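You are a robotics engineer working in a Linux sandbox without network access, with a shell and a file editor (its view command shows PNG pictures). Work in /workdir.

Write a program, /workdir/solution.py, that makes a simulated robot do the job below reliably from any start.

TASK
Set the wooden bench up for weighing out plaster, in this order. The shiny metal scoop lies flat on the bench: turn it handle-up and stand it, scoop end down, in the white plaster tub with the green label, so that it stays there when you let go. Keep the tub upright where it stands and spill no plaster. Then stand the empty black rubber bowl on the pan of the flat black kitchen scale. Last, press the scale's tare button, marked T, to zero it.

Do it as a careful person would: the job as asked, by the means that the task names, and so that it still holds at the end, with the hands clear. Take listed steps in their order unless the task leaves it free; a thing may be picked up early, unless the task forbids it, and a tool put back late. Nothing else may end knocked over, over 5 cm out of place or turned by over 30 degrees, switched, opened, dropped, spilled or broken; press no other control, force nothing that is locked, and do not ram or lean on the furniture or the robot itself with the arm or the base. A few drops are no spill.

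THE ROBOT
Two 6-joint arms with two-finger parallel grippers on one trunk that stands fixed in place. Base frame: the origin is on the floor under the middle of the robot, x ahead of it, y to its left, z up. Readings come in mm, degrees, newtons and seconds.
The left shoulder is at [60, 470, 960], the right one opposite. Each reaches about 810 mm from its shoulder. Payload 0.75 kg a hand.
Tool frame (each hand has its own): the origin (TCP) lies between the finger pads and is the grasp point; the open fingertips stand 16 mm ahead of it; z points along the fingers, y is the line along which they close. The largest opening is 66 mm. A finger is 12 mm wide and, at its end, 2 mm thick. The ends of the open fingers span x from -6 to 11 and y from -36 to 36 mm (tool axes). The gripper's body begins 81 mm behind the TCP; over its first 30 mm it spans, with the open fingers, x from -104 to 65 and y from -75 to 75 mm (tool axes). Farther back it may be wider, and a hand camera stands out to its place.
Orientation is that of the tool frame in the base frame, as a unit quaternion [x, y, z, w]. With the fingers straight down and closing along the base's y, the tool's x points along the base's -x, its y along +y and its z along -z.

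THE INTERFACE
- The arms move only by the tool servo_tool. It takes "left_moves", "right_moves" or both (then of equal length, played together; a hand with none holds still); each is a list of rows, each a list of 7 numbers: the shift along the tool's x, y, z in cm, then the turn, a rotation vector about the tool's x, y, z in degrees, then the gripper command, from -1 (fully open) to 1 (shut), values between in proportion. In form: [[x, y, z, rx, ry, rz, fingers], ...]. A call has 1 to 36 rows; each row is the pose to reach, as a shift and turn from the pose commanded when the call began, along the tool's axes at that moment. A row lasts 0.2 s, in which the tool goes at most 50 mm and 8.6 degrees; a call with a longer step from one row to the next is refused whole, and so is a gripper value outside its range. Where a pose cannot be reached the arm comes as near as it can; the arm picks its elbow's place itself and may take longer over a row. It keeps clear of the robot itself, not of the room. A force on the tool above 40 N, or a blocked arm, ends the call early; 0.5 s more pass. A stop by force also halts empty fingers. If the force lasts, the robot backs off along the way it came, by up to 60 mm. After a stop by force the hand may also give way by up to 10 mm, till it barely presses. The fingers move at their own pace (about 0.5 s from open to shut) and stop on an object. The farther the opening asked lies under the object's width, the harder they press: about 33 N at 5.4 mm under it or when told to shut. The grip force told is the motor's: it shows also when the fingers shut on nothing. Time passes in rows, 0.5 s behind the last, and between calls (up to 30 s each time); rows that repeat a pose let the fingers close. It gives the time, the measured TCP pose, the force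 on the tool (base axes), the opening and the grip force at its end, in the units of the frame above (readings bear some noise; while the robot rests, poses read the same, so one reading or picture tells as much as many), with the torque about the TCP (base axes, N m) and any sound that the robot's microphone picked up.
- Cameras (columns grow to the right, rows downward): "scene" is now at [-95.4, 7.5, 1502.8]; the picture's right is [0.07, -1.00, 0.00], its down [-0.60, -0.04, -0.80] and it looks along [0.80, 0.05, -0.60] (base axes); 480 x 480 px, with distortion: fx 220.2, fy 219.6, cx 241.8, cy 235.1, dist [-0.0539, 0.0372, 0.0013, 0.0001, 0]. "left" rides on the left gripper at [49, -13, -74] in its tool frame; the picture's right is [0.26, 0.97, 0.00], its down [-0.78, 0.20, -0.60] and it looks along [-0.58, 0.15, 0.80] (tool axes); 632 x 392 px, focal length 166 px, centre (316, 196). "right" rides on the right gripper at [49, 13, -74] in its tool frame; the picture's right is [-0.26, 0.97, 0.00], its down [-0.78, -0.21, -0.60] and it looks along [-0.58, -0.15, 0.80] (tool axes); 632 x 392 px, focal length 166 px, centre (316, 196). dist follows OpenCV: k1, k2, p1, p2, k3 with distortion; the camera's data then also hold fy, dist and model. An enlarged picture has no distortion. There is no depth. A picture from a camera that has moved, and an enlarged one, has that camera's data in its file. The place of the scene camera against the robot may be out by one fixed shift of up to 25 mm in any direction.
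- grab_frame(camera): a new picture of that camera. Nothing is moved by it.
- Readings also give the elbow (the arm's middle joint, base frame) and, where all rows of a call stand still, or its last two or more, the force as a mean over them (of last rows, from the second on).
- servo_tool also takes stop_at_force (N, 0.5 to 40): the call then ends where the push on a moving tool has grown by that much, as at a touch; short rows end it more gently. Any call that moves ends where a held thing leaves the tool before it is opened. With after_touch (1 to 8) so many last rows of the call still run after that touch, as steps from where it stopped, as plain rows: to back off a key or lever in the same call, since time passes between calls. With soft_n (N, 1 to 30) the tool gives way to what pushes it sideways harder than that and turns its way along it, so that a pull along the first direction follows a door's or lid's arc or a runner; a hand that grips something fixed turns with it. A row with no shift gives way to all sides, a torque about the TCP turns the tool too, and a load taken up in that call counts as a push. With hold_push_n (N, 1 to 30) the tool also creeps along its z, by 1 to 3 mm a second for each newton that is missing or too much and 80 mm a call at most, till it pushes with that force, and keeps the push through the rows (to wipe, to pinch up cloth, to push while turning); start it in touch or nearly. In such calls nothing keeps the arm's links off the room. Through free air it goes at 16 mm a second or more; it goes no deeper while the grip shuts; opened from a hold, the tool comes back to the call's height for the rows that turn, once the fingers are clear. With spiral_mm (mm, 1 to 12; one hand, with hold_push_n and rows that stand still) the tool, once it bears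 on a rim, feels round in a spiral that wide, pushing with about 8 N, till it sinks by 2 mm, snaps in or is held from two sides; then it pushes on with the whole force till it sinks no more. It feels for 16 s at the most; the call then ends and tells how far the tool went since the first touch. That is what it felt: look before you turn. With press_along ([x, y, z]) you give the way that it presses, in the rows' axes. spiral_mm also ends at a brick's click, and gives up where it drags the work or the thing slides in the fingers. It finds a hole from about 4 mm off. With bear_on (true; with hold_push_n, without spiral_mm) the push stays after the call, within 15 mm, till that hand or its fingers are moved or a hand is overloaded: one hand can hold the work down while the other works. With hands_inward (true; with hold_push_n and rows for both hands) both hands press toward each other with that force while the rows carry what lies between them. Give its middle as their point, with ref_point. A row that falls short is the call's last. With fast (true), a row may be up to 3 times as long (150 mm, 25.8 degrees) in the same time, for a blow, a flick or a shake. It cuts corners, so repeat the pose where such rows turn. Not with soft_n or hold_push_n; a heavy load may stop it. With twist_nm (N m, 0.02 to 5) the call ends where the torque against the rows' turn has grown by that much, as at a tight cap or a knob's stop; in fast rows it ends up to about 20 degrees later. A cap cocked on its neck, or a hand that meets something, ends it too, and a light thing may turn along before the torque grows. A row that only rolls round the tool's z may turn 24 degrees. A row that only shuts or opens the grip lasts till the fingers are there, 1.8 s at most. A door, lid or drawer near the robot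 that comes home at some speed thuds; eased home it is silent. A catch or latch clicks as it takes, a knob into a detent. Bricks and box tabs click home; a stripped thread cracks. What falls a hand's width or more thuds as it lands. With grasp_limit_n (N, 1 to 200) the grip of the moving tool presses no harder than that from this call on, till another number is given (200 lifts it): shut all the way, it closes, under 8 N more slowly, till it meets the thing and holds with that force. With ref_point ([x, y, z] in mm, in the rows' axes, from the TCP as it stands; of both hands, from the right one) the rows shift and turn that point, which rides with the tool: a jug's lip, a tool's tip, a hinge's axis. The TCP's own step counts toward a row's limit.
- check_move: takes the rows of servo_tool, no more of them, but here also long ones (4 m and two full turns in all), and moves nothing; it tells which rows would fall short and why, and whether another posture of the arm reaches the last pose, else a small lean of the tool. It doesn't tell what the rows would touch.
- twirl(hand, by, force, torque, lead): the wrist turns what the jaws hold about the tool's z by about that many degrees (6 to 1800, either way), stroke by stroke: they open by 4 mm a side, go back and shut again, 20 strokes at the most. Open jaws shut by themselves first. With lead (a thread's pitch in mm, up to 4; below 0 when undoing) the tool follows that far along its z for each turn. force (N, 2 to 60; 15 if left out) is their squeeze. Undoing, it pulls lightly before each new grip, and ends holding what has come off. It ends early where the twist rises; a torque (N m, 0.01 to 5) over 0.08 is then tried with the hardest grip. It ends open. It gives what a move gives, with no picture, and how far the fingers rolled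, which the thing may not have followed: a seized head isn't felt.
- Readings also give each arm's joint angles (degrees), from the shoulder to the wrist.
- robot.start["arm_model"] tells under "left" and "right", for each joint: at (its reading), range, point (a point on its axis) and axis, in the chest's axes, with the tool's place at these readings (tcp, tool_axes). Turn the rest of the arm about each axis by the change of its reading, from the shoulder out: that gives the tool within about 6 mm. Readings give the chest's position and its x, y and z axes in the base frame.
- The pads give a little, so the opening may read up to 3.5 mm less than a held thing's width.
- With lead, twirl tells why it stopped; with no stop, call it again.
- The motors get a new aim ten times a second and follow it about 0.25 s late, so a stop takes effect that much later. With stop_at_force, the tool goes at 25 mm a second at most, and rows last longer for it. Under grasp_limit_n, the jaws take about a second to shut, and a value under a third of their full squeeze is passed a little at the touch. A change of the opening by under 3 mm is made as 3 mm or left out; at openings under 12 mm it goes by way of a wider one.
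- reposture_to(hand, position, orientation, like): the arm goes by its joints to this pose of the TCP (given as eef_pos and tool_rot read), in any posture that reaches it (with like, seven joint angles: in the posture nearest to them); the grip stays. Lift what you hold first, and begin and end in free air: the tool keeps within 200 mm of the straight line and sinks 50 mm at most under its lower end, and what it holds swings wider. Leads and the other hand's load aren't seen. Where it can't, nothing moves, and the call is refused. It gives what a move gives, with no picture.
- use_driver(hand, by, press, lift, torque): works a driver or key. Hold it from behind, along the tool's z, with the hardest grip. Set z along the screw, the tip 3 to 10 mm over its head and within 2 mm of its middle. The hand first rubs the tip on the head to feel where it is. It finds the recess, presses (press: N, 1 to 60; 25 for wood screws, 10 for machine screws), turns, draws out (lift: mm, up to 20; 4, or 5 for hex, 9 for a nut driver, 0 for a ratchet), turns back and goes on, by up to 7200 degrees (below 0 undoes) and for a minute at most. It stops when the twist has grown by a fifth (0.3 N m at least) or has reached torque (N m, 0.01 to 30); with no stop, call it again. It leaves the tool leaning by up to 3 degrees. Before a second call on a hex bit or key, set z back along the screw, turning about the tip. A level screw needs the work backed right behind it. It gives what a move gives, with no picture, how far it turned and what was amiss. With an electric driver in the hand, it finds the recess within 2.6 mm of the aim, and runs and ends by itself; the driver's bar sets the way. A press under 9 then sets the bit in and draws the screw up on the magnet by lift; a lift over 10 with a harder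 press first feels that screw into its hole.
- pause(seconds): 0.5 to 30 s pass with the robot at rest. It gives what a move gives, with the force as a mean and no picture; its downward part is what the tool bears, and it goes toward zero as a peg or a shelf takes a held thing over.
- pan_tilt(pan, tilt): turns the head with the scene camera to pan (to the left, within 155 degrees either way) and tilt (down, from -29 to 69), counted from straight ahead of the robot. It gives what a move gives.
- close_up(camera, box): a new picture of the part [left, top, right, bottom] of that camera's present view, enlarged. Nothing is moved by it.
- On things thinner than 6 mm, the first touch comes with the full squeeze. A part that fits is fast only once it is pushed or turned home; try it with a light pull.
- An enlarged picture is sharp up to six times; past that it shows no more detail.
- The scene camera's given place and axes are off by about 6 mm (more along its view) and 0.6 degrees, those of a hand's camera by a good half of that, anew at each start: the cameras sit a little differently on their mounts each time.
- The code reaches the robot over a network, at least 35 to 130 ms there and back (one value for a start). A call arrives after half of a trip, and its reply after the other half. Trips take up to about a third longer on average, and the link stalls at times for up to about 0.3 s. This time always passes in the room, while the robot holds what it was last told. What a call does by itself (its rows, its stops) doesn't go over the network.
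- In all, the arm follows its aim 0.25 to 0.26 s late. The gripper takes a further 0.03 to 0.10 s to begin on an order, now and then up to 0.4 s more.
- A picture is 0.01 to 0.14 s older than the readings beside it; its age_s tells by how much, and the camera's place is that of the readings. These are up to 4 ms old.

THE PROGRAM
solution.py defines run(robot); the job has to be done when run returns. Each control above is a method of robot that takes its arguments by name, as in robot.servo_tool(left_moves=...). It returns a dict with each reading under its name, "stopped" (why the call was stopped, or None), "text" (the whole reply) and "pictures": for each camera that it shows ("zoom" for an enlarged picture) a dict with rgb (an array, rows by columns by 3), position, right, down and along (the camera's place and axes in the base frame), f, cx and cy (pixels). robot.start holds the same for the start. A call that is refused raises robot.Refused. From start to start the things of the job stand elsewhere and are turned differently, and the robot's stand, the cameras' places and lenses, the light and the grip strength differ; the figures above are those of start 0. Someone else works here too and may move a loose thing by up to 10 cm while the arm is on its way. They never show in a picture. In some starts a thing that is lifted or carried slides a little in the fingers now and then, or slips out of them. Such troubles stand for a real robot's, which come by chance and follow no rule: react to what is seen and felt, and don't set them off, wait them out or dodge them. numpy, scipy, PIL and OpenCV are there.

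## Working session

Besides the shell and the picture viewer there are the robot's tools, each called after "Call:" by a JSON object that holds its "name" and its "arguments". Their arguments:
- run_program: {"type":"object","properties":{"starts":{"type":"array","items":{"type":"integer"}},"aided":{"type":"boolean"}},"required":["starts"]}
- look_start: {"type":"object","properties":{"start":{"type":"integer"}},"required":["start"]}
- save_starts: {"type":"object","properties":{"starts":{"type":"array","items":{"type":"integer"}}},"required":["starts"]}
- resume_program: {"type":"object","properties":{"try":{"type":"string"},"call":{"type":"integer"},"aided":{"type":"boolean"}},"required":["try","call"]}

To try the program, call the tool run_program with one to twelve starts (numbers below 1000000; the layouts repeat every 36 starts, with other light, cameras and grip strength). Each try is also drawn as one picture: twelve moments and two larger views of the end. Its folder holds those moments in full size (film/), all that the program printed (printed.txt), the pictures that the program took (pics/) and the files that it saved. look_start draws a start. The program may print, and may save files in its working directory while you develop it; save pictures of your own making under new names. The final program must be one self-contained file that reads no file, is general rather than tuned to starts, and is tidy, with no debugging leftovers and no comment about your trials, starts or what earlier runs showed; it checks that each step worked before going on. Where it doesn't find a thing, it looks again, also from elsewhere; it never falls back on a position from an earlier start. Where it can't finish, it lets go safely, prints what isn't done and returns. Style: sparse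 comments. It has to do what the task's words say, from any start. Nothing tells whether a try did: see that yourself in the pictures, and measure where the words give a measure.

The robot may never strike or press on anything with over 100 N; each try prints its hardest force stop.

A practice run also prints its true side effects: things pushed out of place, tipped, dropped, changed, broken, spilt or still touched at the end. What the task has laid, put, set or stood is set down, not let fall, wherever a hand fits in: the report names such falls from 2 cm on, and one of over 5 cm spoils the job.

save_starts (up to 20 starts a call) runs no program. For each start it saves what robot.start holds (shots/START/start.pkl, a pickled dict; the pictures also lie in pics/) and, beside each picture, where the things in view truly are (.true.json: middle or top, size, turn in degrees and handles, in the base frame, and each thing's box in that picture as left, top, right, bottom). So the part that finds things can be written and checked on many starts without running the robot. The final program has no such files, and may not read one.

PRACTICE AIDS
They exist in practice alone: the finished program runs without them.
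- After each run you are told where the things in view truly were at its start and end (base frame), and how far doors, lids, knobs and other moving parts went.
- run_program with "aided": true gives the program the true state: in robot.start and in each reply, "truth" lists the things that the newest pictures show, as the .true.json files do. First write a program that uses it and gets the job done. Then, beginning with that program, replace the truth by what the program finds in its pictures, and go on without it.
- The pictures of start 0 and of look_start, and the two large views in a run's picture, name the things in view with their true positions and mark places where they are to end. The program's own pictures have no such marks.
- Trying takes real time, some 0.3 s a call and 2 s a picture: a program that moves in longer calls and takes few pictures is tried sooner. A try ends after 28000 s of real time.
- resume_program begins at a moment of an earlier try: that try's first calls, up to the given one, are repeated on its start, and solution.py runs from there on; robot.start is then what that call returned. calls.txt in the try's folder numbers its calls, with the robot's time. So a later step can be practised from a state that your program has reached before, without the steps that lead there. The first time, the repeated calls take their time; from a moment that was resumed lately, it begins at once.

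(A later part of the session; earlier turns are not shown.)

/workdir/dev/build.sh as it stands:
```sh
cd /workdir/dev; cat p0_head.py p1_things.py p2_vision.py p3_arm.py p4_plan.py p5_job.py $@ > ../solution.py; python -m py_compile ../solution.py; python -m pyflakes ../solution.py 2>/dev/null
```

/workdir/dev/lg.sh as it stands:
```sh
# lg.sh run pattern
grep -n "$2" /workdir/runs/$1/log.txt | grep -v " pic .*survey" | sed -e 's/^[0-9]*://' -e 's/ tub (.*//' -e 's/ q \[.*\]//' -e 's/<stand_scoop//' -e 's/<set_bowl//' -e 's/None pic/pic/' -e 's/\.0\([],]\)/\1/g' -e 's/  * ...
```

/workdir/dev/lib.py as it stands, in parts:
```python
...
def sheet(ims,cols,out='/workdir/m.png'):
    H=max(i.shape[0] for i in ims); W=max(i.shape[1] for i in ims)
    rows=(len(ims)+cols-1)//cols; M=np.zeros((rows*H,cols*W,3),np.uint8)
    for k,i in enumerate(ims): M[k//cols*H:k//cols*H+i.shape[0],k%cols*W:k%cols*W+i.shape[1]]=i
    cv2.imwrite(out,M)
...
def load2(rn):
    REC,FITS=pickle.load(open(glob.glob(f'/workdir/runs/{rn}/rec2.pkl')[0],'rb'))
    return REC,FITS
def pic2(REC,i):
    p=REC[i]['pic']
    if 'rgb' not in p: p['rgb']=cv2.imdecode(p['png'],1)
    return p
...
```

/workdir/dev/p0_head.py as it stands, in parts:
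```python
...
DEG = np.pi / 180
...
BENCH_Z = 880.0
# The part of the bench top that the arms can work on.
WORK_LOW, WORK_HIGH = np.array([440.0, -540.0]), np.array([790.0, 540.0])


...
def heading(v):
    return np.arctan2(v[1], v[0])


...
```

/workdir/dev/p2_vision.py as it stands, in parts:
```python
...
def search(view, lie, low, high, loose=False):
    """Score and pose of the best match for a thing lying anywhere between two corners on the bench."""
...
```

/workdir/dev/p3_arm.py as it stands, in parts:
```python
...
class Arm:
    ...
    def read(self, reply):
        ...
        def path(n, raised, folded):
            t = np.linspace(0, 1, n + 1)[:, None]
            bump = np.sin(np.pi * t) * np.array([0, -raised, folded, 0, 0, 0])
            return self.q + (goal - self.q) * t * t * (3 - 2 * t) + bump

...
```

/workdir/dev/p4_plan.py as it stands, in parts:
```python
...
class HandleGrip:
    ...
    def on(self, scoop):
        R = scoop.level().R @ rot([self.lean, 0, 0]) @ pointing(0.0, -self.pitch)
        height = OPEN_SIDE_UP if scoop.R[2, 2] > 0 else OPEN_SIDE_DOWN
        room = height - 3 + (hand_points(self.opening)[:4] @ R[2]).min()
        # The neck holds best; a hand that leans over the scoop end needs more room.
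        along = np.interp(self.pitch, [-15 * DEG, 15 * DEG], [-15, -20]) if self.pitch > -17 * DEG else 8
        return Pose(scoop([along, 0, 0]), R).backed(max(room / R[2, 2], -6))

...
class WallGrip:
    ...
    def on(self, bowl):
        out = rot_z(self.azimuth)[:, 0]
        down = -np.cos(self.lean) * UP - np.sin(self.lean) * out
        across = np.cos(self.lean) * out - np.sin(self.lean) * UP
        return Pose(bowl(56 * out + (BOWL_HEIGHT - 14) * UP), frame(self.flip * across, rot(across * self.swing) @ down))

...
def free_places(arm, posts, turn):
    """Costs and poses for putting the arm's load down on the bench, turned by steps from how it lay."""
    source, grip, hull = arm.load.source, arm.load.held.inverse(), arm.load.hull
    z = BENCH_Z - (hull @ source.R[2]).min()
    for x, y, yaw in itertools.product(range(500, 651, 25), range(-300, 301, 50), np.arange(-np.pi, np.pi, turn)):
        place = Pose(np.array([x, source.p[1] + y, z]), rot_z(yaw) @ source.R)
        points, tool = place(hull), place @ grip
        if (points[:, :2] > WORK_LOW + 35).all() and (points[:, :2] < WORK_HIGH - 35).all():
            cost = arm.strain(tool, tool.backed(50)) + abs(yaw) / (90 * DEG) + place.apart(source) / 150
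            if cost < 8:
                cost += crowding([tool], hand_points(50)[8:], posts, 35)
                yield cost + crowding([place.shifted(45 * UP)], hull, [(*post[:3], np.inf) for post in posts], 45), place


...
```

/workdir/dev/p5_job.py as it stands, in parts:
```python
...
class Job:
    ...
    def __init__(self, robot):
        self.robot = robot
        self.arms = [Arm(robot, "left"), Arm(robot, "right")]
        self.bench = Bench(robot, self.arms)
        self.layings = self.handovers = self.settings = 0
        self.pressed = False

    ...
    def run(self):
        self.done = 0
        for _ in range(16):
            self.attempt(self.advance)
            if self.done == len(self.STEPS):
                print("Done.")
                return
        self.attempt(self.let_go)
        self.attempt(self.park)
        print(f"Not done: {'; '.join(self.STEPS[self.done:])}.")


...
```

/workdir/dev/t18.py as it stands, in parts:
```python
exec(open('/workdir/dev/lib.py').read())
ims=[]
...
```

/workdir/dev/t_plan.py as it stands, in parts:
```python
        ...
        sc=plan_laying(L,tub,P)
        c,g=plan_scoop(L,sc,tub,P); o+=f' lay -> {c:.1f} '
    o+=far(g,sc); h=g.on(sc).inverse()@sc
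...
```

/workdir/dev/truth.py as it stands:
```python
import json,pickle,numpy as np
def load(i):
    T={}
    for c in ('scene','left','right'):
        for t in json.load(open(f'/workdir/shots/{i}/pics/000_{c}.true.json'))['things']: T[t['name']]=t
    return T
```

View /workdir/m.png

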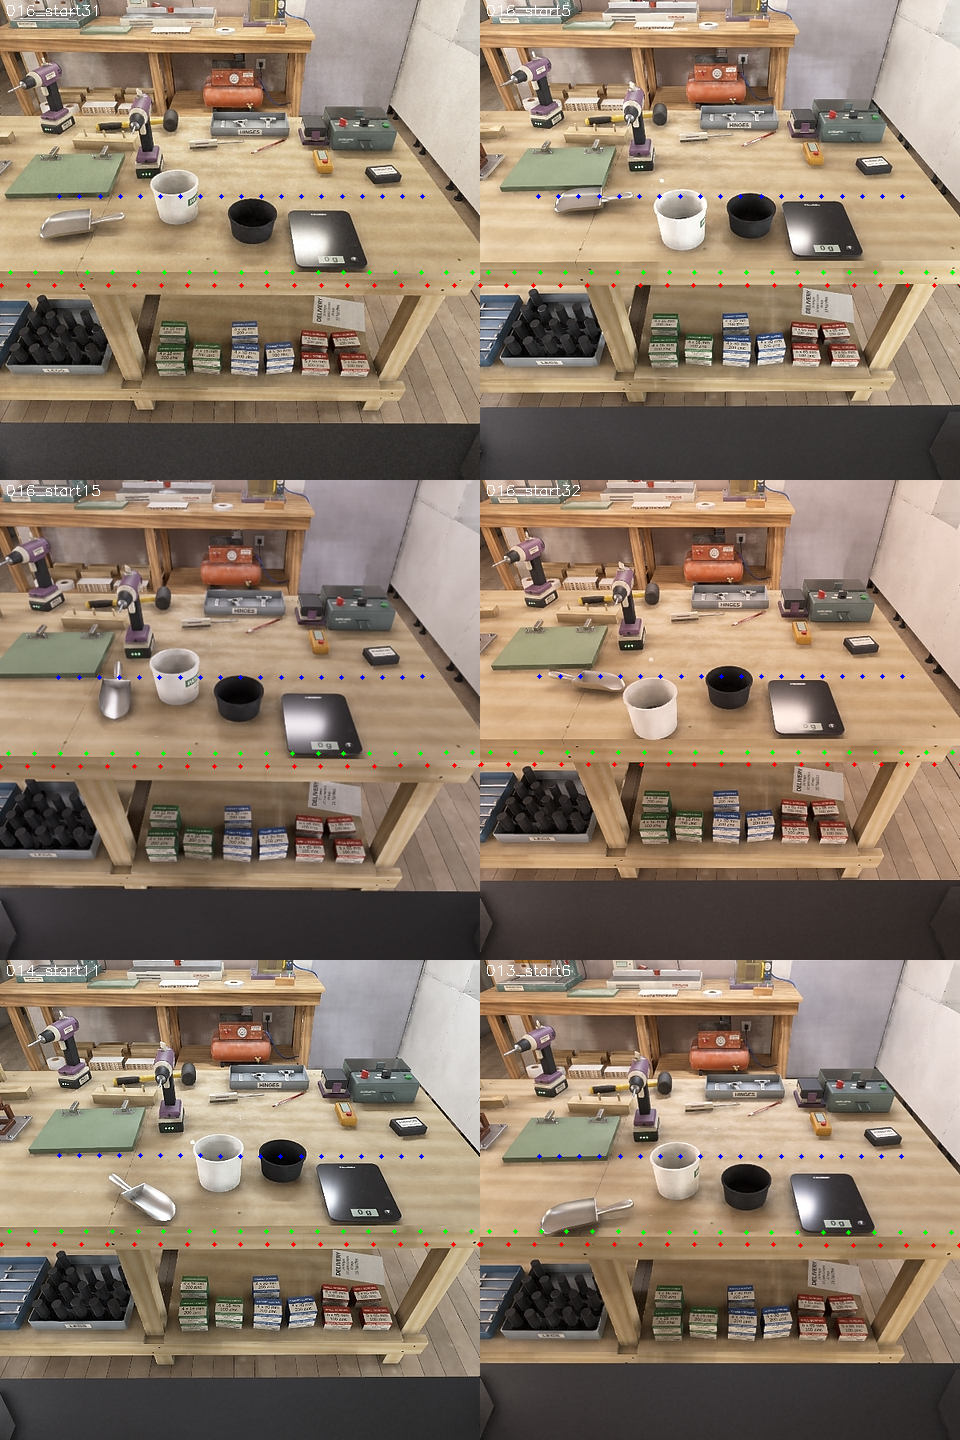

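```bash
cd /workdir/dev && export OMP_NUM_THREADS=1 OPENBLAS_NUM_THREADS=1; python - <<'EOF'
import re
def sub(f,a,b):
    s=open(f).read(); assert s.count(a)==1,(f,a,s.count(a)); open(f,'w').write(s.replace(a,b))
sub('p0_head.py','''# The part of the bench top that the arms can work on.
WORK_LOW, WORK_HIGH = np.array([440.0, -540.0]), np.array([790.0, 540.0])
''','''# The part of the bench top that the arms can work on, and the part of that which is safe to put things down on.
WORK_LOW, WORK_HIGH = np.array([440.0, -540.0]), np.array([790.0, 540.0])
SAFE_LOW, SAFE_HIGH = WORK_LOW + [80, 35], WORK_HIGH - 35
''')
sub('p4_plan.py','''        if (points[:, :2] > WORK_LOW + 35).all() and (points[:, :2] < WORK_HIGH - 35).all():''','''        if (points[:, :2] > SAFE_LOW).all() and (points[:, :2] < SAFE_HIGH).all():''')
sub('p4_plan.py','range(500, 651, 25)','range(530, 681, 25)')
sub('p5_job.py','''        self.layings = self.handovers = self.settings = 0
''','''        self.done = self.layings = self.handovers = self.settings = 0
''')
sub('p5_job.py','''        self.done = 0
        for _ in range(16)''','''        for _ in range(16)''')
s=open('t_plan.py').read()
s=s.replace("o+=f' lay -> {c:.1f} '","o+=f' lay {sc.p[:2]} {heading(sc.R[:,0])/DEG:.0f} -> {c:.1f} '")
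open('t_plan.py','w').write(s)
EOF
(python t_plan.py 0 > /tmp/tp0.txt &  python t_plan.py 1 > /tmp/tp1.txt; wait); cat /tmp/tp?.txt | grep lay | sed 's/watch.*//' | sort -n
```

```text
5 scoop inf  ANY 8.2 a-15 b35 s579 lay [555. 315.] -103 -> 0.0 a20 b0 s539 stand 0.0 s548 
12 scoop inf  ANY 3.6 a-35 b-10 s555 lay [555. 389.] 99 -> 0.3 a20 b0 s504 stand 0.3 s564 
15 scoop inf  ANY 7.1 a-35 b-25 s571 lay [580. 405.] 91 -> 0.3 a20 b0 s534 stand 0.3 s563 
18 scoop 10.7  ANY 0.6 a-5 b10 s559 lay [555. 310.] -98 -> 0.0 a20 b0 s544 stand 0.0 s558 
28 scoop 10.7  ANY 0.9 a-15 b-5 s556 lay [580. 359.] 88 -> 2.8 a15 b0 s543 stand 2.5 s574 
32 scoop 31.0  ANY 5.6 a-5 b-30 s576 lay [580. 429.] 81 -> 0.0 a20 b0 s542 stand 0.0 s479 
34 scoop 13.6  ANY 1.5 a-15 b10 s563 lay [555. 329.] -101 -> 0.0 a20 b0 s535 stand 0.0 s531 Traceback (most recent call last):
  File "/workdir/dev/t_plan.py", line 16, in <module>
    sc=plan_laying(L,tub,P)
  File "<string>", line 157, in plan_laying
Failed: there is no place to lay the scoop down for a better grip
```

```bash
cd /workdir/dev && export OMP_NUM_THREADS=1 OPENBLAS_NUM_THREADS=1; sed -i 's/np.array(\[440.0, -540.0\]), np.array(\[790.0, 540.0\])/np.array([440.0, -600.0]), np.array([790.0, 600.0])/' p0_head.py; (python t_plan.py 0 > /tmp/tp0.txt &  python t_plan.py 1 > /tmp/tp1.txt; wait); cat /tmp/tp?.txt | grep lay | sed 's/watch.*//' | sort -n
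```

```text
5 scoop inf  ANY 8.2 a-15 b35 s579 lay [580. 365.] -103 -> 0.0 a20 b0 s545 stand 0.0 s548 
12 scoop inf  ANY 3.6 a-35 b-10 s555 lay [555. 389.] 99 -> 0.3 a20 b0 s504 stand 0.3 s564 
15 scoop inf  ANY 7.1 a-35 b-25 s571 lay [580. 405.] 91 -> 0.3 a20 b0 s534 stand 0.3 s563 
18 scoop 10.7  ANY 0.6 a-5 b10 s559 lay [555. 310.] -98 -> 0.0 a20 b0 s544 stand 0.0 s558 
19 scoop inf  ANY 3.5 a-30 b-15 s559 lay [555. 484.] 125 -> 0.0 a20 b0 s488 stand 0.0 s490 
28 scoop 10.7  ANY 0.9 a-15 b-5 s556 lay [580. 359.] 88 -> 2.8 a15 b0 s543 stand 2.5 s574 
31 scoop 10.0  ANY 1.9 a-15 b15 s566 lay [580. 387.] -98 -> 5.6 a15 b0 s544 stand 5.4 s584 
32 scoop 31.0  ANY 5.6 a-5 b-30 s576 lay [580. 429.] 81 -> 0.0 a20 b0 s542 stand 0.0 s479 
34 scoop 13.6  ANY 1.5 a-15 b10 s563 lay [555. 329.] -101 -> 0.0 a20 b0 s535 stand 0.0 s531 
35 scoop 13.7  ANY 2.0 a-5 b-15 s557 lay [580. 418.] 84 -> 0.0 a20 b0 s539 stand 0.0 s487 
```

```bash
cd /workdir/dev && sh build.sh spy.py
```

```text
(no output)
```

Call:
{"name": "run_program", "arguments": {"starts": [36,38,39,40,44,45,46,49,52,53,55,56], "aided": true}}

```text
start 36: the program ran to its end; ended at 234 s after 127 calls; force stops 0; side effects: none; picture: runs/027_start36/film.png
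truly, at the start (base frame, mm): flour scoop middle [579.0, 360.0, 901.0], turned -84.0 degrees; plaster tub middle [688.0, 108.0, 930.0], turned 95.0 degrees; rubber bowl middle [569.0, -101.0, 910.0], turned 83.0 degrees; kitchen scale pan top [578.0, -280.0, 898.0], turned -90.0 degrees; kitchen scale middle [560.0, -280.0, 889.0], turned -90.0 degrees
truly, at the end (base frame, mm): flour scoop middle [676.0, 136.0, 984.0], turned 118.0 degrees; plaster tub middle [688.0, 109.0, 930.0], turned 95.0 degrees; rubber bowl middle [572.0, -280.0, 928.0], turned 50.0 degrees; kitchen scale tare button middle [474.0, -335.0, 899.0], slid to -0.0 (shut 0.0, open 2.0)
truly, parts that move: kitchen scale tare button slides from 0 (shut) to 2 (open) mm: -0 at the start, -0 to 2 on the way, -0 at the end; laser measure key slides from 0 (shut) to 4 (open) mm: -0 at the start, -0 to -0 on the way, -0 at the end; cordless driver chuck turns from 0 (shut) to 360 (open) degrees: -0 at the start, -0 to -0 on the way, -0 at the end; cordless driver trigger slides from 0 (shut) to 8 (open) mm: -0 at the start, -0 to -0 on the way, -0 at the end; cordless driver direction switch turns from 0 (shut) to 90 (open) degrees: 0 at the start, 0 to 0 on the way, 0 at the end; third hinge screw slides from 0 (shut) to 10 (open) mm: 0 at the start, 0 to 0 on the way, 0 at the end; second hinge screw slides from 0 (shut) to 10 (open) mm: 0 at the start, 0 to 0 on the way, 0 at the end; first hinge screw slides from 0 (shut) to 10 (open) mm: 0 at the start, 0 to 0 on the way, 0 at the end
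Trouble: the scoop has moved.
Done.
calls 127 pics 47 clock 215.0 cpu 33

start 38: the program ran to its end; ended at 237 s after 134 calls; force stops 0; side effects: none; picture: runs/027_start38/film.png
truly, at the start (base frame, mm): flour scoop middle [676.0, 365.0, 901.0], turned 113.0 degrees; plaster tub middle [692.0, 133.0, 930.0], turned 177.0 degrees; rubber bowl middle [615.0, -67.0, 910.0], turned 94.0 degrees; kitchen scale pan top [628.0, -230.0, 898.0], turned -90.0 degrees
truly, at the end (base frame, mm): flour scoop middle [666.0, 148.0, 986.0], turned 154.0 degrees; plaster tub middle [692.0, 133.0, 930.0], turned 177.0 degrees; rubber bowl middle [633.0, -244.0, 928.0], turned 61.0 degrees; kitchen scale tare button middle [524.0, -285.0, 899.0], slid to -0.0 (shut 0.0, open 2.0)
truly, parts that move: kitchen scale tare button slides from 0 (shut) to 2 (open) mm: -0 at the start, -0 to 1.8 on the way, -0 at the end; laser measure key slides from 0 (shut) to 4 (open) mm: -0 at the start, -0 to -0 on the way, -0 at the end; cordless driver chuck turns from 0 (shut) to 360 (open) degrees: -0 at the start, -0 to -0 on the way, -0 at the end; cordless driver trigger slides from 0 (shut) to 8 (open) mm: -0 at the start, -0 to -0 on the way, -0 at the end; cordless driver direction switch turns from 0 (shut) to 90 (open) degrees: 0 at the start, 0 to 0 on the way, 0 at the end; fourth hinge screw slides from 0 (shut) to 10 (open) mm: 0 at the start, 0 to 0 on the way, 0 at the end; third hinge screw slides from 0 (shut) to 10 (open) mm: 0 at the start, 0 to 0 on the way, 0 at the end; second hinge screw slides from 0 (shut) to 10 (open) mm: 0 at the start, 0 to 0 on the way, 0 at the end
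Trouble: the scoop has moved.
Done.
calls 134 pics 49 clock 216.4 cpu 33

start 39: the program ran to its end; ended at 192 s after 114 calls; force stops 0; side effects: none; picture: runs/027_start39/film.png
truly, at the start (base frame, mm): flour scoop middle [583.0, 334.0, 901.0], turned 133.0 degrees; plaster tub middle [530.0, 61.0, 930.0], turned 157.0 degrees; rubber bowl middle [594.0, -103.0, 910.0], turned -7.0 degrees; kitchen scale pan top [578.0, -280.0, 898.0], turned -90.0 degrees; kitchen scale middle [560.0, -280.0, 889.0], turned -90.0 degrees
truly, at the end (base frame, mm): flour scoop middle [515.0, 88.0, 984.0], turned 115.0 degrees; plaster tub middle [530.0, 61.0, 930.0], turned 156.0 degrees; rubber bowl middle [576.0, -269.0, 928.0], turned 17.0 degrees; kitchen scale tare button middle [474.0, -335.0, 899.0], slid to -0.0 (shut 0.0, open 2.0)
truly, parts that move: kitchen scale tare button slides from 0 (shut) to 2 (open) mm: -0 at the start, -0 to 2 on the way, -0 at the end; laser measure key slides from 0 (shut) to 4 (open) mm: -0 at the start, -0 to -0 on the way, -0 at the end; cordless driver chuck turns from 0 (shut) to 360 (open) degrees: -0 at the start, -0 to -0 on the way, -0 at the end; cordless driver trigger slides from 0 (shut) to 8 (open) mm: -0 at the start, -0 to -0 on the way, -0 at the end; cordless driver direction switch turns from 0 (shut) to 90 (open) degrees: 0 at the start, 0 to 0 on the way, 0 at the end
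Done.
calls 114 pics 38 clock 172.6 cpu 25

start 40: the program ran to its end; ended at 295 s after 158 calls; force stops 0; side effects: none; picture: runs/027_start40/film.png
truly, at the start (base frame, mm): flour scoop middle [553.0, 371.0, 901.0], turned 150.0 degrees; plaster tub middle [640.0, 176.0, 930.0], turned 125.0 degrees; rubber bowl middle [528.0, 0.0, 910.0], turned 157.0 degrees; kitchen scale pan top [578.0, -180.0, 898.0], turned -90.0 degrees; kitchen scale middle [560.0, -180.0, 889.0], turned -90.0 degrees
truly, at the end (base frame, mm): flour scoop middle [622.0, 197.0, 980.0], turned 132.0 degrees; plaster tub middle [640.0, 176.0, 930.0], turned 125.0 degrees; rubber bowl middle [584.0, -186.0, 928.0], turned 99.0 degrees; kitchen scale tare button middle [474.0, -235.0, 899.0], slid to -0.0 (shut 0.0, open 2.0)
truly, parts that move: kitchen scale tare button slides from 0 (shut) to 2 (open) mm: -0 at the start, -0 to 0.9 on the way, -0 at the end; laser measure key slides from 0 (shut) to 4 (open) mm: -0 at the start, -0 to -0 on the way, -0 at the end; cordless driver chuck turns from 0 (shut) to 360 (open) degrees: -0 at the start, -0 to -0 on the way, -0 at the end; cordless driver trigger slides from 0 (shut) to 8 (open) mm: -0 at the start, -0 to -0 on the way, -0 at the end; cordless driver direction switch turns from 0 (shut) to 90 (open) degrees: 0 at the start, 0 to 0 on the way, 0 at the end
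   NOTE 28 take:scoop<take_scoop<stand_scoop ['stopped in row 6 (left hand): the held thing left the tool; the commanded pose is now the measured one']
Trouble: the left hand has lost its hold.
Trouble: the bowl has moved.
Done.
calls 158 pics 56 clock 276.3 cpu 38

start 44: the program ran to its end; ended at 258 s after 150 calls; force stops 0; side effects: none; picture: runs/027_start44/film.png
truly, at the start (base frame, mm): flour scoop middle [608.0, 368.0, 901.0], turned -130.0 degrees; plaster tub middle [553.0, 126.0, 930.0], turned 101.0 degrees; rubber bowl middle [597.0, -54.0, 910.0], turned -65.0 degrees; kitchen scale pan top [635.0, -230.0, 898.0], turned -90.0 degrees
truly, at the end (base frame, mm): flour scoop middle [539.0, 153.0, 984.0], turned 119.0 degrees; plaster tub middle [553.0, 126.0, 930.0], turned 101.0 degrees; rubber bowl middle [632.0, -227.0, 928.0], turned -140.0 degrees; kitchen scale pan top [635.0, -230.0, 898.0], turned -90.0 degrees; kitchen scale tare button middle [531.0, -285.0, 899.0], slid to -0.0 (shut 0.0, open 2.0)
truly, parts that move: kitchen scale tare button slides from 0 (shut) to 2 (open) mm: -0 at the start, -0 to 2 on the way, -0 at the end; cordless driver chuck turns from 0 (shut) to 360 (open) degrees: -0 at the start, -0 to -0 on the way, -0 at the end; cordless driver trigger slides from 0 (shut) to 8 (open) mm: -0 at the start, -0 to -0 on the way, -0 at the end; cordless driver direction switch turns from 0 (shut) to 90 (open) degrees: 0 at the start, 0 to 0 on the way, 0 at the end; laser measure key slides from 0 (shut) to 4 (open) mm: -0 at the start, -0 to -0 on the way, -0 at the end
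Done.
calls 150 pics 49 clock 236.4 cpu 34

start 45: the program ran to its end; ended at 272 s after 156 calls; force stops 0; side effects: none; picture: runs/027_start45/film.png
truly, at the start (base frame, mm): flour scoop middle [663.0, 275.0, 901.0], turned 91.0 degrees; plaster tub middle [538.0, 105.0, 930.0], turned -89.0 degrees; rubber bowl middle [649.0, -88.0, 910.0], turned 47.0 degrees; kitchen scale pan top [578.0, -280.0, 898.0], turned -90.0 degrees; kitchen scale tare button middle [474.0, -335.0, 899.0], slid to -0.0 (shut 0.0, open 2.0); kitchen scale middle [560.0, -280.0, 889.0], turned -90.0 degrees
truly, at the end (base frame, mm): flour scoop middle [518.0, 130.0, 983.0], turned 134.0 degrees; plaster tub middle [537.0, 107.0, 930.0], turned -92.0 degrees; rubber bowl middle [594.0, -281.0, 928.0], turned 26.0 degrees; kitchen scale tare button middle [474.0, -335.0, 899.0], slid to -0.0 (shut 0.0, open 2.0)
truly, parts that move: kitchen scale tare button slides from 0 (shut) to 2 (open) mm: -0 at the start, -0 to 1.7 on the way, -0 at the end; laser measure key slides from 0 (shut) to 4 (open) mm: -0 at the start, -0 to -0 on the way, -0 at the end; cordless driver chuck turns from 0 (shut) to 360 (open) degrees: -0 at the start, -0 to -0 on the way, -0 at the end; cordless driver trigger slides from 0 (shut) to 8 (open) mm: -0 at the start, -0 to -0 on the way, -0 at the end; cordless driver direction switch turns from 0 (shut) to 90 (open) degrees: 0 at the start, 0 to 0 on the way, 0 at the end; third rail dowel slides from 0 (shut) to 14 (open) mm: 0 at the start, 0 to 0 on the way, 0 at the end; fourth hinge screw slides from 0 (shut) to 10 (open) mm: 0 at the start, 0 to 0 on the way, 0 at the end; third hinge screw slides from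 0 (shut) to 10 (open) mm: 0 at the start, 0 to 0 on the way, 0 at the end
Done.
calls 156 pics 50 clock 254.3 cpu 36

start 46: the program ran to its end; ended at 194 s after 111 calls; force stops 0; side effects: none; picture: runs/027_start46/film.png
truly, at the start (base frame, mm): flour scoop middle [564.0, 406.0, 901.0], turned -62.0 degrees; plaster tub middle [496.0, 176.0, 930.0], turned -176.0 degrees; rubber bowl middle [641.0, -51.0, 910.0], turned 21.0 degrees; kitchen scale pan top [578.0, -230.0, 898.0], turned -90.0 degrees; kitchen scale tare button middle [474.0, -285.0, 899.0], slid to -0.0 (shut 0.0, open 2.0); kitchen scale middle [560.0, -230.0, 889.0], turned -90.0 degrees
truly, at the end (base frame, mm): flour scoop middle [485.0, 204.0, 985.0], turned 102.0 degrees; plaster tub middle [496.0, 177.0, 930.0], turned -176.0 degrees; rubber bowl middle [586.0, -222.0, 928.0], turned -15.0 degrees; kitchen scale tare button middle [474.0, -285.0, 899.0], slid to -0.0 (shut 0.0, open 2.0)
truly, parts that move: kitchen scale tare button slides from 0 (shut) to 2 (open) mm: -0 at the start, -0 to 1.9 on the way, -0 at the end; laser measure key slides from 0 (shut) to 4 (open) mm: -0 at the start, -0 to -0 on the way, -0 at the end; cordless driver chuck turns from 0 (shut) to 360 (open) degrees: -0 at the start, -0 to -0 on the way, -0 at the end; cordless driver trigger slides from 0 (shut) to 8 (open) mm: -0 at the start, -0 to -0 on the way, -0 at the end; cordless driver direction switch turns from 0 (shut) to 90 (open) degrees: 0 at the start, 0 to 0 on the way, 0 at the end; third hinge screw slides from 0 (shut) to 10 (open) mm: 0 at the start, 0 to 0 on the way, 0 at the end; second hinge screw slides from 0 (shut) to 10 (open) mm: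 0 at the start, 0 to 0 on the way, 0 at the end
Done.
calls 111 pics 38 clock 174.0 cpu 25

start 49: the program ran to its end; ended at 316 s after 169 calls; force stops 0; side effects: none; picture: runs/027_start49/film.png
truly, at the start (base frame, mm): flour scoop middle [529.0, 417.0, 901.0], turned -135.0 degrees; plaster tub middle [690.0, 111.0, 930.0], turned 119.0 degrees; rubber bowl middle [512.0, 45.0, 910.0], turned -169.0 degrees; kitchen scale pan top [578.0, -180.0, 898.0], turned -90.0 degrees; kitchen scale tare button middle [474.0, -235.0, 899.0], slid to -0.0 (shut 0.0, open 2.0); kitchen scale middle [560.0, -180.0, 889.0], turned -90.0 degrees
truly, at the end (base frame, mm): flour scoop middle [669.0, 133.0, 984.0], turned 115.0 degrees; plaster tub middle [690.0, 112.0, 930.0], turned 119.0 degrees; rubber bowl middle [576.0, -176.0, 928.0], turned -153.0 degrees; kitchen scale tare button middle [474.0, -235.0, 899.0], slid to -0.0 (shut 0.0, open 2.0)
truly, parts that move: kitchen scale tare button slides from 0 (shut) to 2 (open) mm: -0 at the start, -0 to 2 on the way, -0 at the end; laser measure key slides from 0 (shut) to 4 (open) mm: -0 at the start, -0 to -0 on the way, -0 at the end; cordless driver chuck turns from 0 (shut) to 360 (open) degrees: -0 at the start, -0 to -0 on the way, -0 at the end; cordless driver trigger slides from 0 (shut) to 8 (open) mm: -0 at the start, -0 to -0 on the way, -0 at the end; cordless driver direction switch turns from 0 (shut) to 90 (open) degrees: 0 at the start, 0 to 0 on the way, 0 at the end
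Trouble: the scoop has moved.
Trouble: the scoop has turned in the fingers.
Done.
calls 169 pics 59 clock 296.2 cpu 40

start 52: the program ran to its end; ended at 207 s after 121 calls; force stops 0; side effects: none; picture: runs/027_start52/film.png
truly, at the start (base frame, mm): flour scoop middle [678.0, 250.0, 901.0], turned -179.0 degrees; plaster tub middle [624.0, 79.0, 930.0], turned 25.0 degrees; rubber bowl middle [660.0, -110.0, 910.0], turned 94.0 degrees; kitchen scale pan top [678.0, -280.0, 898.0], turned -90.0 degrees
truly, at the end (base frame, mm): flour scoop middle [609.0, 106.0, 984.0], turned 116.0 degrees; plaster tub middle [624.0, 79.0, 930.0], turned 25.0 degrees; rubber bowl middle [669.0, -294.0, 928.0], turned 47.0 degrees; kitchen scale tare button middle [574.0, -335.0, 899.0], slid to -0.0 (shut 0.0, open 2.0)
truly, parts that move: kitchen scale tare button slides from 0 (shut) to 2 (open) mm: -0 at the start, -0 to 1.9 on the way, -0 at the end; laser measure key slides from 0 (shut) to 4 (open) mm: -0 at the start, -0 to -0 on the way, -0 at the end; cordless driver chuck turns from 0 (shut) to 360 (open) degrees: -0 at the start, -0 to -0 on the way, -0 at the end; cordless driver trigger slides from 0 (shut) to 8 (open) mm: -0 at the start, -0 to -0 on the way, -0 at the end; cordless driver direction switch turns from 0 (shut) to 90 (open) degrees: 0 at the start, 0 to 0 on the way, 0 at the end
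Done.
calls 121 pics 38 clock 183.7 cpu 26

start 53: the program ran to its end; ended at 224 s after 127 calls; force stops 0; side effects: none; picture: runs/027_start53/film.png
truly, at the start (base frame, mm): flour scoop middle [627.0, 382.0, 901.0], turned -120.0 degrees; plaster tub middle [571.0, 145.0, 930.0], turned 51.0 degrees; rubber bowl middle [503.0, -31.0, 910.0], turned 84.0 degrees; kitchen scale pan top [578.0, -230.0, 898.0], turned -90.0 degrees; kitchen scale middle [560.0, -230.0, 889.0], turned -90.0 degrees
truly, at the end (base frame, mm): flour scoop middle [559.0, 173.0, 989.0], turned 123.0 degrees; plaster tub middle [571.0, 145.0, 930.0], turned 51.0 degrees; rubber bowl middle [583.0, -220.0, 928.0], turned 60.0 degrees; kitchen scale tare button middle [474.0, -285.0, 899.0], slid to -0.0 (shut 0.0, open 2.0)
truly, parts that move: kitchen scale tare button slides from 0 (shut) to 2 (open) mm: -0 at the start, -0 to 1.3 on the way, -0 at the end; laser measure key slides from 0 (shut) to 4 (open) mm: -0 at the start, -0 to -0 on the way, -0 at the end; cordless driver chuck turns from 0 (shut) to 360 (open) degrees: -0 at the start, -0 to -0 on the way, -0 at the end; cordless driver trigger slides from 0 (shut) to 8 (open) mm: -0 at the start, -0 to -0 on the way, -0 at the end; cordless driver direction switch turns from 0 (shut) to 90 (open) degrees: 0 at the start, 0 to 0 on the way, 0 at the end; fourth hinge screw slides from 0 (shut) to 10 (open) mm: 0 at the start, 0 to 0 on the way, 0 at the end; third hinge screw slides from 0 (shut) to 10 (open) mm: 0 at the start, 0 to 0 on the way, 0 at the end
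Trouble: the bowl has moved.
Done.
calls 127 pics 46 clock 204.1 cpu 30

start 55: the program ran to its end; ended at 467 s after 246 calls; force stops 0; side effects: none; picture: runs/027_start55/film.png
truly, at the start (base frame, mm): flour scoop middle [654.0, 406.0, 901.0], turned 25.0 degrees; plaster tub middle [612.0, 238.0, 930.0], turned 84.0 degrees; rubber bowl middle [630.0, 34.0, 910.0], turned -115.0 degrees; kitchen scale pan top [628.0, -180.0, 898.0], turned -90.0 degrees
truly, at the end (base frame, mm): flour scoop middle [588.0, 257.0, 984.0], turned 139.0 degrees; plaster tub middle [611.0, 239.0, 930.0], turned 83.0 degrees; rubber bowl middle [643.0, -175.0, 928.0], turned -81.0 degrees; kitchen scale tare button middle [524.0, -235.0, 899.0], slid to -0.0 (shut 0.0, open 2.0)
truly, parts that move: kitchen scale tare button slides from 0 (shut) to 2 (open) mm: -0 at the start, -0 to 2 on the way, -0 at the end; laser measure key slides from 0 (shut) to 4 (open) mm: -0 at the start, -0 to -0 on the way, -0 at the end; cordless driver chuck turns from 0 (shut) to 360 (open) degrees: -0 at the start, -0 to -0 on the way, -0 at the end; fourth hinge screw slides from 0 (shut) to 10 (open) mm: 0 at the start, 0 to 0 on the way, 0 at the end; third hinge screw slides from 0 (shut) to 10 (open) mm: 0 at the start, 0 to 0 on the way, 0 at the end; second hinge screw slides from 0 (shut) to 10 (open) mm: 0 at the start, 0 to 0 on the way, 0 at the end; cordless driver direction switch turns from 0 (shut) to 90 (open) degrees: 0 at the start, 0 to 0 on the way, 0 at the end; first hinge screw slides from 0 (shut) to 10 (open) mm: 0 at the start, 0 to 0 on the way, 0 at the end
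Done.
calls 246 pics 70 clock 444.8 cpu 50

start 56: the program ran to its end; ended at 250 s after 133 calls; force stops 0; side effects: none; picture: runs/027_start56/film.png
truly, at the start (base frame, mm): flour scoop middle [548.0, 220.0, 901.0], turned 89.0 degrees; plaster tub middle [710.0, 185.0, 930.0], turned -53.0 degrees; rubber bowl middle [599.0, 16.0, 910.0], turned -77.0 degrees; kitchen scale pan top [628.0, -180.0, 898.0], turned -90.0 degrees; kitchen scale middle [610.0, -180.0, 889.0], turned -90.0 degrees
truly, at the end (base frame, mm): flour scoop middle [686.0, 202.0, 979.0], turned 148.0 degrees; plaster tub middle [709.0, 186.0, 930.0], turned -53.0 degrees; rubber bowl middle [623.0, -183.0, 928.0], turned -129.0 degrees; kitchen scale tare button middle [524.0, -235.0, 899.0], slid to -0.0 (shut 0.0, open 2.0)
truly, parts that move: kitchen scale tare button slides from 0 (shut) to 2 (open) mm: -0 at the start, -0 to 2 on the way, -0 at the end; cordless driver chuck turns from 0 (shut) to 360 (open) degrees: -0 at the start, -0 to -0 on the way, -0 at the end; cordless driver trigger slides from 0 (shut) to 8 (open) mm: -0 at the start, -0 to -0 on the way, -0 at the end; cordless driver direction switch turns from 0 (shut) to 90 (open) degrees: 0 at the start, 0 to 0 on the way, 0 at the end; laser measure key slides from 0 (shut) to 4 (open) mm: -0 at the start, -0 to -0 on the way, -0 at the end
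Trouble: the scoop has moved.
Done.
calls 133 pics 48 clock 229.2 cpu 34
```

```bash
cd /workdir/dev; sh lg.sh 027_start40 "tare" | tail -n 22; echo; for s in 44 45 55; do echo == $s; grep -E "fingers<(take|put_down|lower|let_go)|^[0-9]+ .*fingers" ../runs/027_start$s/log.txt | sed -e 's/ F .*//' | cut -c1-110; done
```

```text
139 270.6 travel<look_at_scale<tare right [ 491.9 -239.4 1023.1] w 65.8 F [-17.1, -9.7, -5.6] 
141 pic 49 close_look:scale<look_at_scale<tare scoop ([622, 197, 980], 132, 113, [[604, 221, 1038]])
 fit 121 close_look:scale<look_at_scale<tare SCALE 0.89 [ 562. -183.6 880. ] d [0.2 0.6 0. ] [-0.1 -0.5 -0.3]
142 274.2 reach<tare right [ 474.6 -239.2 939.3] w 0.0 F [0.6, -0.9, 5.3] 
143 275.1 reach<tare right [ 475.9 -238.1 937.5] w 0.0 F [-4.8, -4.2, 2] 
145 pic 50 close_look:scale<tare scoop ([622, 197, 980], 132, 113, [[604, 221, 1038]])
 fit 122 close_look:scale<tare SCALE 0.93 [ 561.7 -183.4 880. ] d [-0.3 0.2 0. ] [-0.4 0. 0.2]
146 277.5 reach<tare right [ 474.3 -238.7 927.2] w 0.0 F [2, 0.5, 5.8] 
147 278.5 feel<tare right [ 474.2 -238.7 925.3] w 0.0 F [-5.2, -3.8, 1.5] 
148 279.5 feel<tare right [ 474.9 -238. 923.4] w 0.0 F [1.8, 0.1, 5.3] 
149 280.4 feel<tare right [ 474.9 -237.4 919.7] w 0.0 F [-0.9, -1.8, 4.8] 
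150 281.4 feel<tare right [ 475.5 -237.1 916.7] w 0.0 F [-0.4, -0.8, 4.9] 
151 282.4 feel<tare right [ 475.9 -236.8 915.7] w 0.0 F [0.7, 0.9, 7.3] click
152 284.8 tare right [ 473.9 -237.6 1018.8] w 0.0 F [0.9, 1.5, -7.9] 

== 44
27 46.2 fingers<take:scoop<take_scoop left [579.5 332.4 899.8] w 13.7
52 80.8 fingers<lower_scoop<stand_scoop left [ 550.9  136.5 1036.4] w 29.7
53 82.1 fingers<lower_scoop<stand_scoop left [ 550.8  136.5 1036.5] w 65.5
74 125.0 fingers<take:bowl<set_bowl right [539.5 -47.7 930.6] w 2.2
82 137.7 fingers<put_down<set_bowl right [ 602.4 -184.   937.9] w 47.9
115 198.9 fingers<take:bowl<set_bowl right [ 576.1 -270.   945.6] w 2.0
123 211.5 fingers<put_down<set_bowl right [ 597.4 -270.2  938.9] w 47.9
== 45
27 45.6 fingers<take:scoop<take_scoop left [659.8 325.8 906.2] w 15.8
53 84.9 fingers<lower_scoop<stand_scoop left [ 525.9  114.  1040.8] w 29.7
54 86.3 fingers<lower_scoop<stand_scoop left [ 526.   114.2 1041. ] w 65.7
74 129.5 fingers<take:bowl<set_bowl right [600.4 -68.3 931.9] w 4.1
83 143.6 fingers<put_down<set_bowl right [ 565.8 -233.8  937.6] w 48.2
97 172.9 fingers<take:bowl<set_bowl right [ 573.9 -247.1  951.8] w 2.2
106 185.7 fingers<put_down<set_bowl right [ 557.5 -243.5  943.1] w 48.2
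120 215.0 fingers<take:bowl<set_bowl right [ 611.  -328.6  951.9] w 2.2
129 228.0 fingers<put_down<set_bowl right [ 596.2 -335.1  935.6] w 48.4
== 55
20 36.2 fingers<take:scoop<take_scoop left [711.6 439.5 902.3] w 18.8
32 56.9 fingers<put_down<lay_scoop_anew left [609.6 496.1 904.2] w 44.5
57 111.3 fingers<take:scoop<take_scoop left [619.9 467.1 899.9] w 15.4
82 151.1 fingers<lower_scoop<stand_scoop left [ 608.1  245.7 1029.3] w 30.3
83 152.5 fingers<lower_scoop<stand_scoop left [ 607.7  245.8 1024.8] w 66.0
103 199.5 fingers<take:bowl<hand_bowl_over left [592.9   1.4 928.8] w 6.8
111 210.2 fingers<put_down<hand_bowl_over left [609.   -1.7 926.3] w 47.9
129 250.9 fingers<take:bowl<hand_bowl_over left [625.3  11.4 929.9] w 6.8
137 262.0 fingers<put_down<hand_bowl_over left [589.    4.8 929.9] w 47.5
153 304.4 fingers<take:bowl<hand_bowl_over left [581.2  25.5 922.3] w 4.5
163 317.5 fingers<put_down<hand_bowl_over left [561.6  22.1 916.9] w 47.7
179 356.0 fingers<take:bowl<set_bowl right [608.8  11.6 934.4] w 3.0
189 371.3 fingers<put_down<set_bowl right [ 672.  -221.7  933.8] w 48.4
205 401.9 fingers<take:bowl<set_bowl right [ 654.5 -229.   952.4] w 3.3
214 414.9 fingers<put_down<set_bowl right [ 643.3 -233.3  936.1] w 47.9
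```

View /workdir/runs/027_start40/film.png

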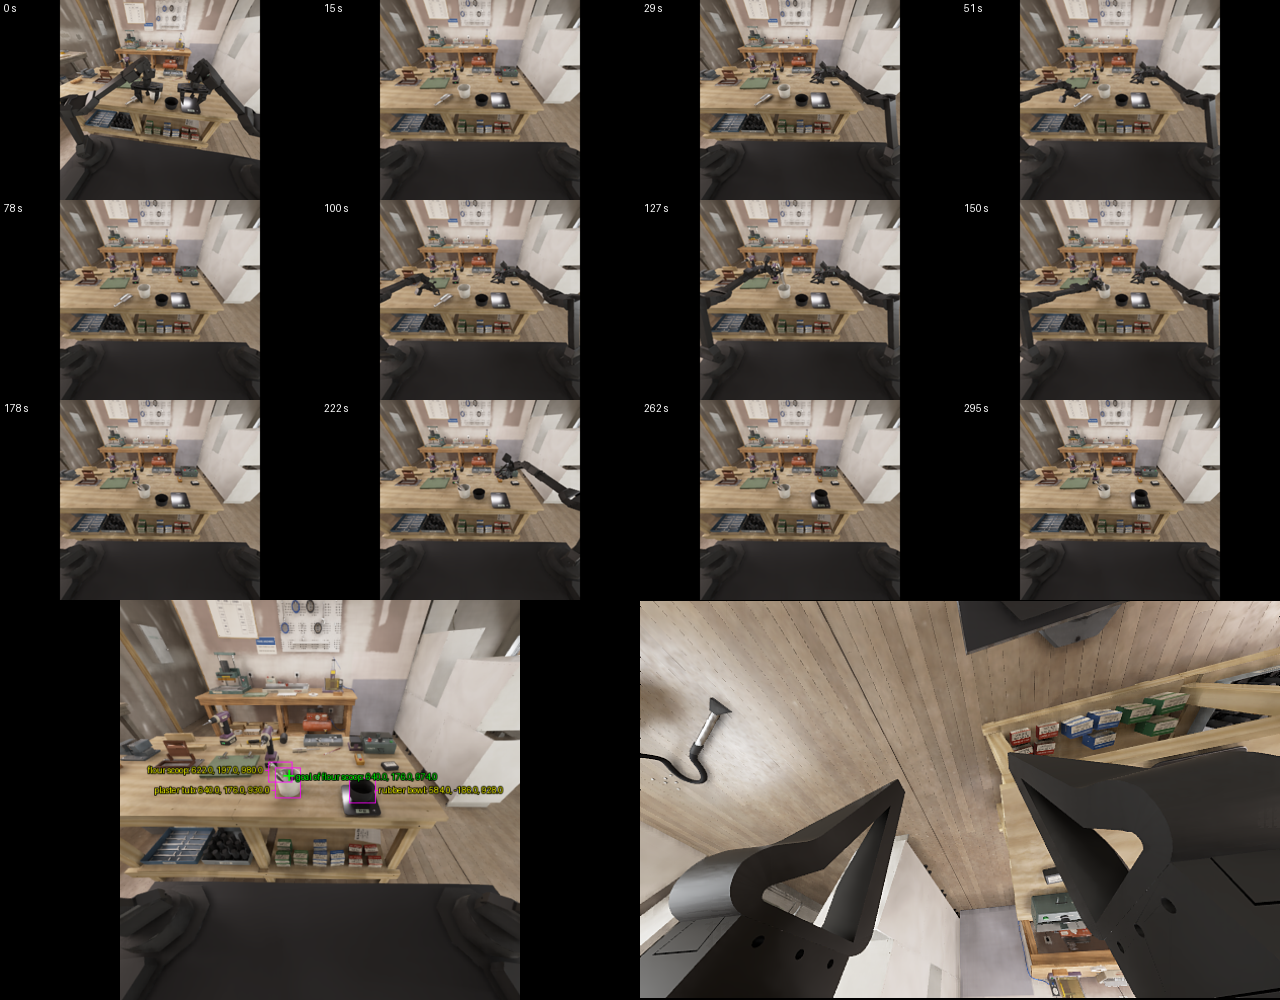

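```bash
cd /workdir/dev && export OMP_NUM_THREADS=1 OPENBLAS_NUM_THREADS=1; cat > fin.py <<'EOF'
# fin.py run-prefix : last scene close-up of each try
exec(open('/workdir/dev/lib.py').read())
ims=[]
for d in sorted(glob.glob(f'/workdir/runs/{sys.argv[1]}*')):
    REC,FITS=load2(os.path.basename(d)); im=pic2(REC,len(REC)-1)['rgb'][...,::-1]
    h,w=im.shape[:2]; im=cv2.resize(im[int(.22*h):int(.85*h),int(.18*w):int(.82*w)],(240,240),interpolation=cv2.INTER_AREA)
    cv2.putText(im,os.path.basename(d),(3,13),0,0.45,(0,255,255),1); ims.append(im)
sheet(ims,6)
EOF
python fin.py 027
python - <<'EOF'
import re
for s in (44,45,55,38,52):
    print('==',s)
    for l in open(f'/workdir/runs/027_start{s}/log.txt'):
        if ' pic ' in l and 'survey' in l and 'search' not in l: b=re.search(r'bowl \((\[.*?\])',l); print('true',b and b.group(1), end=' ')
        if 'fit' in l and 'search_scene:bowl' in l and 'BOWL' in l: print('seen',re.search(r'BOWL (.*?\])',l).group(1))
        if 'fit' in l and 'search_scene:scale' in l: print('scale',re.search(r'SCALE (.*?\])',l).group(1),end=' ')
        if 'fit' in l and 'close_look:bowl' in l: print('    hand',re.search(r'BOWL (.*?\])',l).group(1))
EOF
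```

```text
== 44
true [597.0, -54.0, 910.0] true [597.0, -54.0, 910.0] scale 0.7 [ 604.2 -221.9  880. ] seen 0.82 [582.9 -44.1 880. ]
true [597.0, -54.0, 910.0] scale 0.7 [ 604.1 -221.9  880. ] seen 0.82 [583.2 -44.  880. ]
    hand 0.86 [595.1 -54.6 884.5]
    hand 0.86 [594.4 -55.9 884.2]
true [641.0, -238.0, 928.0] scale 0.8 [ 604.4 -222.   880. ] seen 0.76 [ 630.1 -230.5  898. ]
true [591.0, -227.0, 928.0] scale 0.71 [ 604. -222.  880.] seen 0.71 [ 578.8 -218.8  898. ]
    hand 0.68 [ 590.9 -216.7  899.5]
    hand 0.69 [ 585.3 -214.8  900.2]
true [632.0, -227.0, 928.0] scale 0.82 [ 604.4 -222.   880. ] seen 0.74 [ 620.5 -219.4  898. ]
true [632.0, -227.0, 928.0] scale 0.82 [ 604.4 -221.9  880. ] seen 0.74 [ 620.7 -219.1  898. ]
== 45
true [649.0, -88.0, 910.0] true [649.0, -88.0, 910.0] scale 0.81 [ 566.1 -298.8  880. ] seen 0.89 [ 655.2 -106.   880. ]
true [649.0, -88.0, 910.0] scale 0.81 [ 566.1 -298.8  880. ] seen 0.88 [ 655.2 -106.1  880. ]
    hand 0.88 [651.7 -85.2 885.1]
    hand 0.9 [651.4 -87.2 883.4]
true [600.0, -287.0, 928.0] scale 0.8 [ 566.3 -299.1  880. ] seen 0.8 [ 607.6 -305.8  898. ]
    hand 0.79 [ 611.8 -281.5  894.5]
    hand 0.77 [ 607.  -283.3  898.6]
true [606.0, -277.0, 928.0] scale 0.8 [ 566.4 -299.3  880. ] seen 0.79 [ 612.8 -295.3  898. ]
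    hand 0.67 [ 614.3 -274.5  898.8]
    hand 0.6 [ 568.8 -281.2  901.8]
true [594.0, -281.0, 928.0] scale 0.8 [ 566.3 -299.2  880. ] seen 0.79 [ 601.6 -299.8  898. ]
true [594.0, -281.0, 928.0] scale 0.81 [ 566.3 -299.2  880. ] seen 0.79 [ 601.4 -299.7  898. ]
== 55
true [630.0, 34.0, 910.0] true [630.0, 34.0, 910.0] scale 0.69 [ 606.8 -205.3  880. ] seen 0.85 [630.5  10.8 880. ]
true [630.0, 34.0, 910.0] scale 0.7 [ 606.8 -205.4  880. ] seen 0.85 [630.4  10.8 880. ]
true [630.0, 34.0, 910.0] scale 0.7 [ 606.8 -205.4  880. ] seen 0.84 [630.1  10.8 880. ]
    hand 0.88 [635.7  41.3 877.8]
    hand 0.91 [634.5  39.7 879.3]
true [653.0, 46.0, 910.0] scale 0.7 [ 606.7 -205.3  880. ] seen 0.85 [653.8  22.4 880. ]
    hand 0.92 [656.1  54.1 879.8]
    hand 0.92 [657.   52.7 880. ]
true [622.0, 55.0, 910.0] scale 0.7 [ 606.8 -205.3  880. ] seen 0.85 [621.9  32.4 880. ]
    hand 0.91 [624.8  62.7 880. ]
    hand 0.92 [624.9  61.2 880.6]
true [606.0, 57.0, 910.0] scale 0.7 [ 606.8 -205.4  880. ] seen 0.85 [606.8  34.8 880. ]
    hand 0.95 [602.6  68.  889.4]
    hand 0.95 [600.7  67.4 889.2]
true [657.0, -176.0, 928.0] scale 0.77 [ 606.8 -205.4  880. ] seen 0.75 [ 656.8 -201.3  898. ]
    hand 0.8 [ 661.4 -171.8  906.8]
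    hand 0.77 [ 661.8 -172.3  909.2]
true [643.0, -175.0, 928.0] scale 0.75 [ 606.7 -205.4  880. ] seen 0.74 [ 642.6 -201.2  898. ]
true [643.0, -175.0, 928.0] scale 0.77 [ 606.7 -205.4  880. ] seen 0.74 [ 642.5 -201.1  898. ]
== 38
true [615.0, -67.0, 910.0] true [615.0, -67.0, 910.0] scale 0.75 [ 641.9 -239.9  880. ] seen 0.78 [646.  -74.4 880. ]
true [615.0, -67.0, 910.0] scale 0.75 [ 641.9 -239.9  880. ] seen 0.78 [645.7 -74.3 880. ]
true [615.0, -67.0, 910.0] scale 0.75 [ 641.7 -240.   880. ] seen 0.78 [645.9 -74.4 880. ]
    hand 0.89 [615.7 -79.8 879. ]
    hand 0.89 [613.3 -74.8 879.6]
true [633.0, -244.0, 928.0] scale 0.81 [ 641.7 -239.8  880. ] seen 0.73 [ 667.6 -254.7  898. ]
true [633.0, -244.0, 928.0] scale 0.82 [ 641.7 -239.8  880. ] seen 0.73 [ 667.5 -254.6  898. ]
== 52
true [660.0, -110.0, 910.0] true [660.0, -110.0, 910.0] scale 0.79 [ 670.5 -281.4  880. ] seen 0.88 [ 669.5 -110.8  880. ]
true [660.0, -110.0, 910.0] scale 0.79 [ 670.6 -281.3  880. ] seen 0.88 [ 669.5 -110.8  880. ]
    hand 0.89 [ 654.1 -119.3  876.6]
    hand 0.9 [ 654.2 -116.5  878.1]
true [669.0, -294.0, 928.0] scale 0.81 [ 670.8 -281.9  880. ] seen 0.78 [ 680.1 -295.6  898. ]
true [669.0, -294.0, 928.0] scale 0.82 [ 670.8 -281.9  880. ] seen 0.78 [ 680.3 -295.5  898. ]
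```

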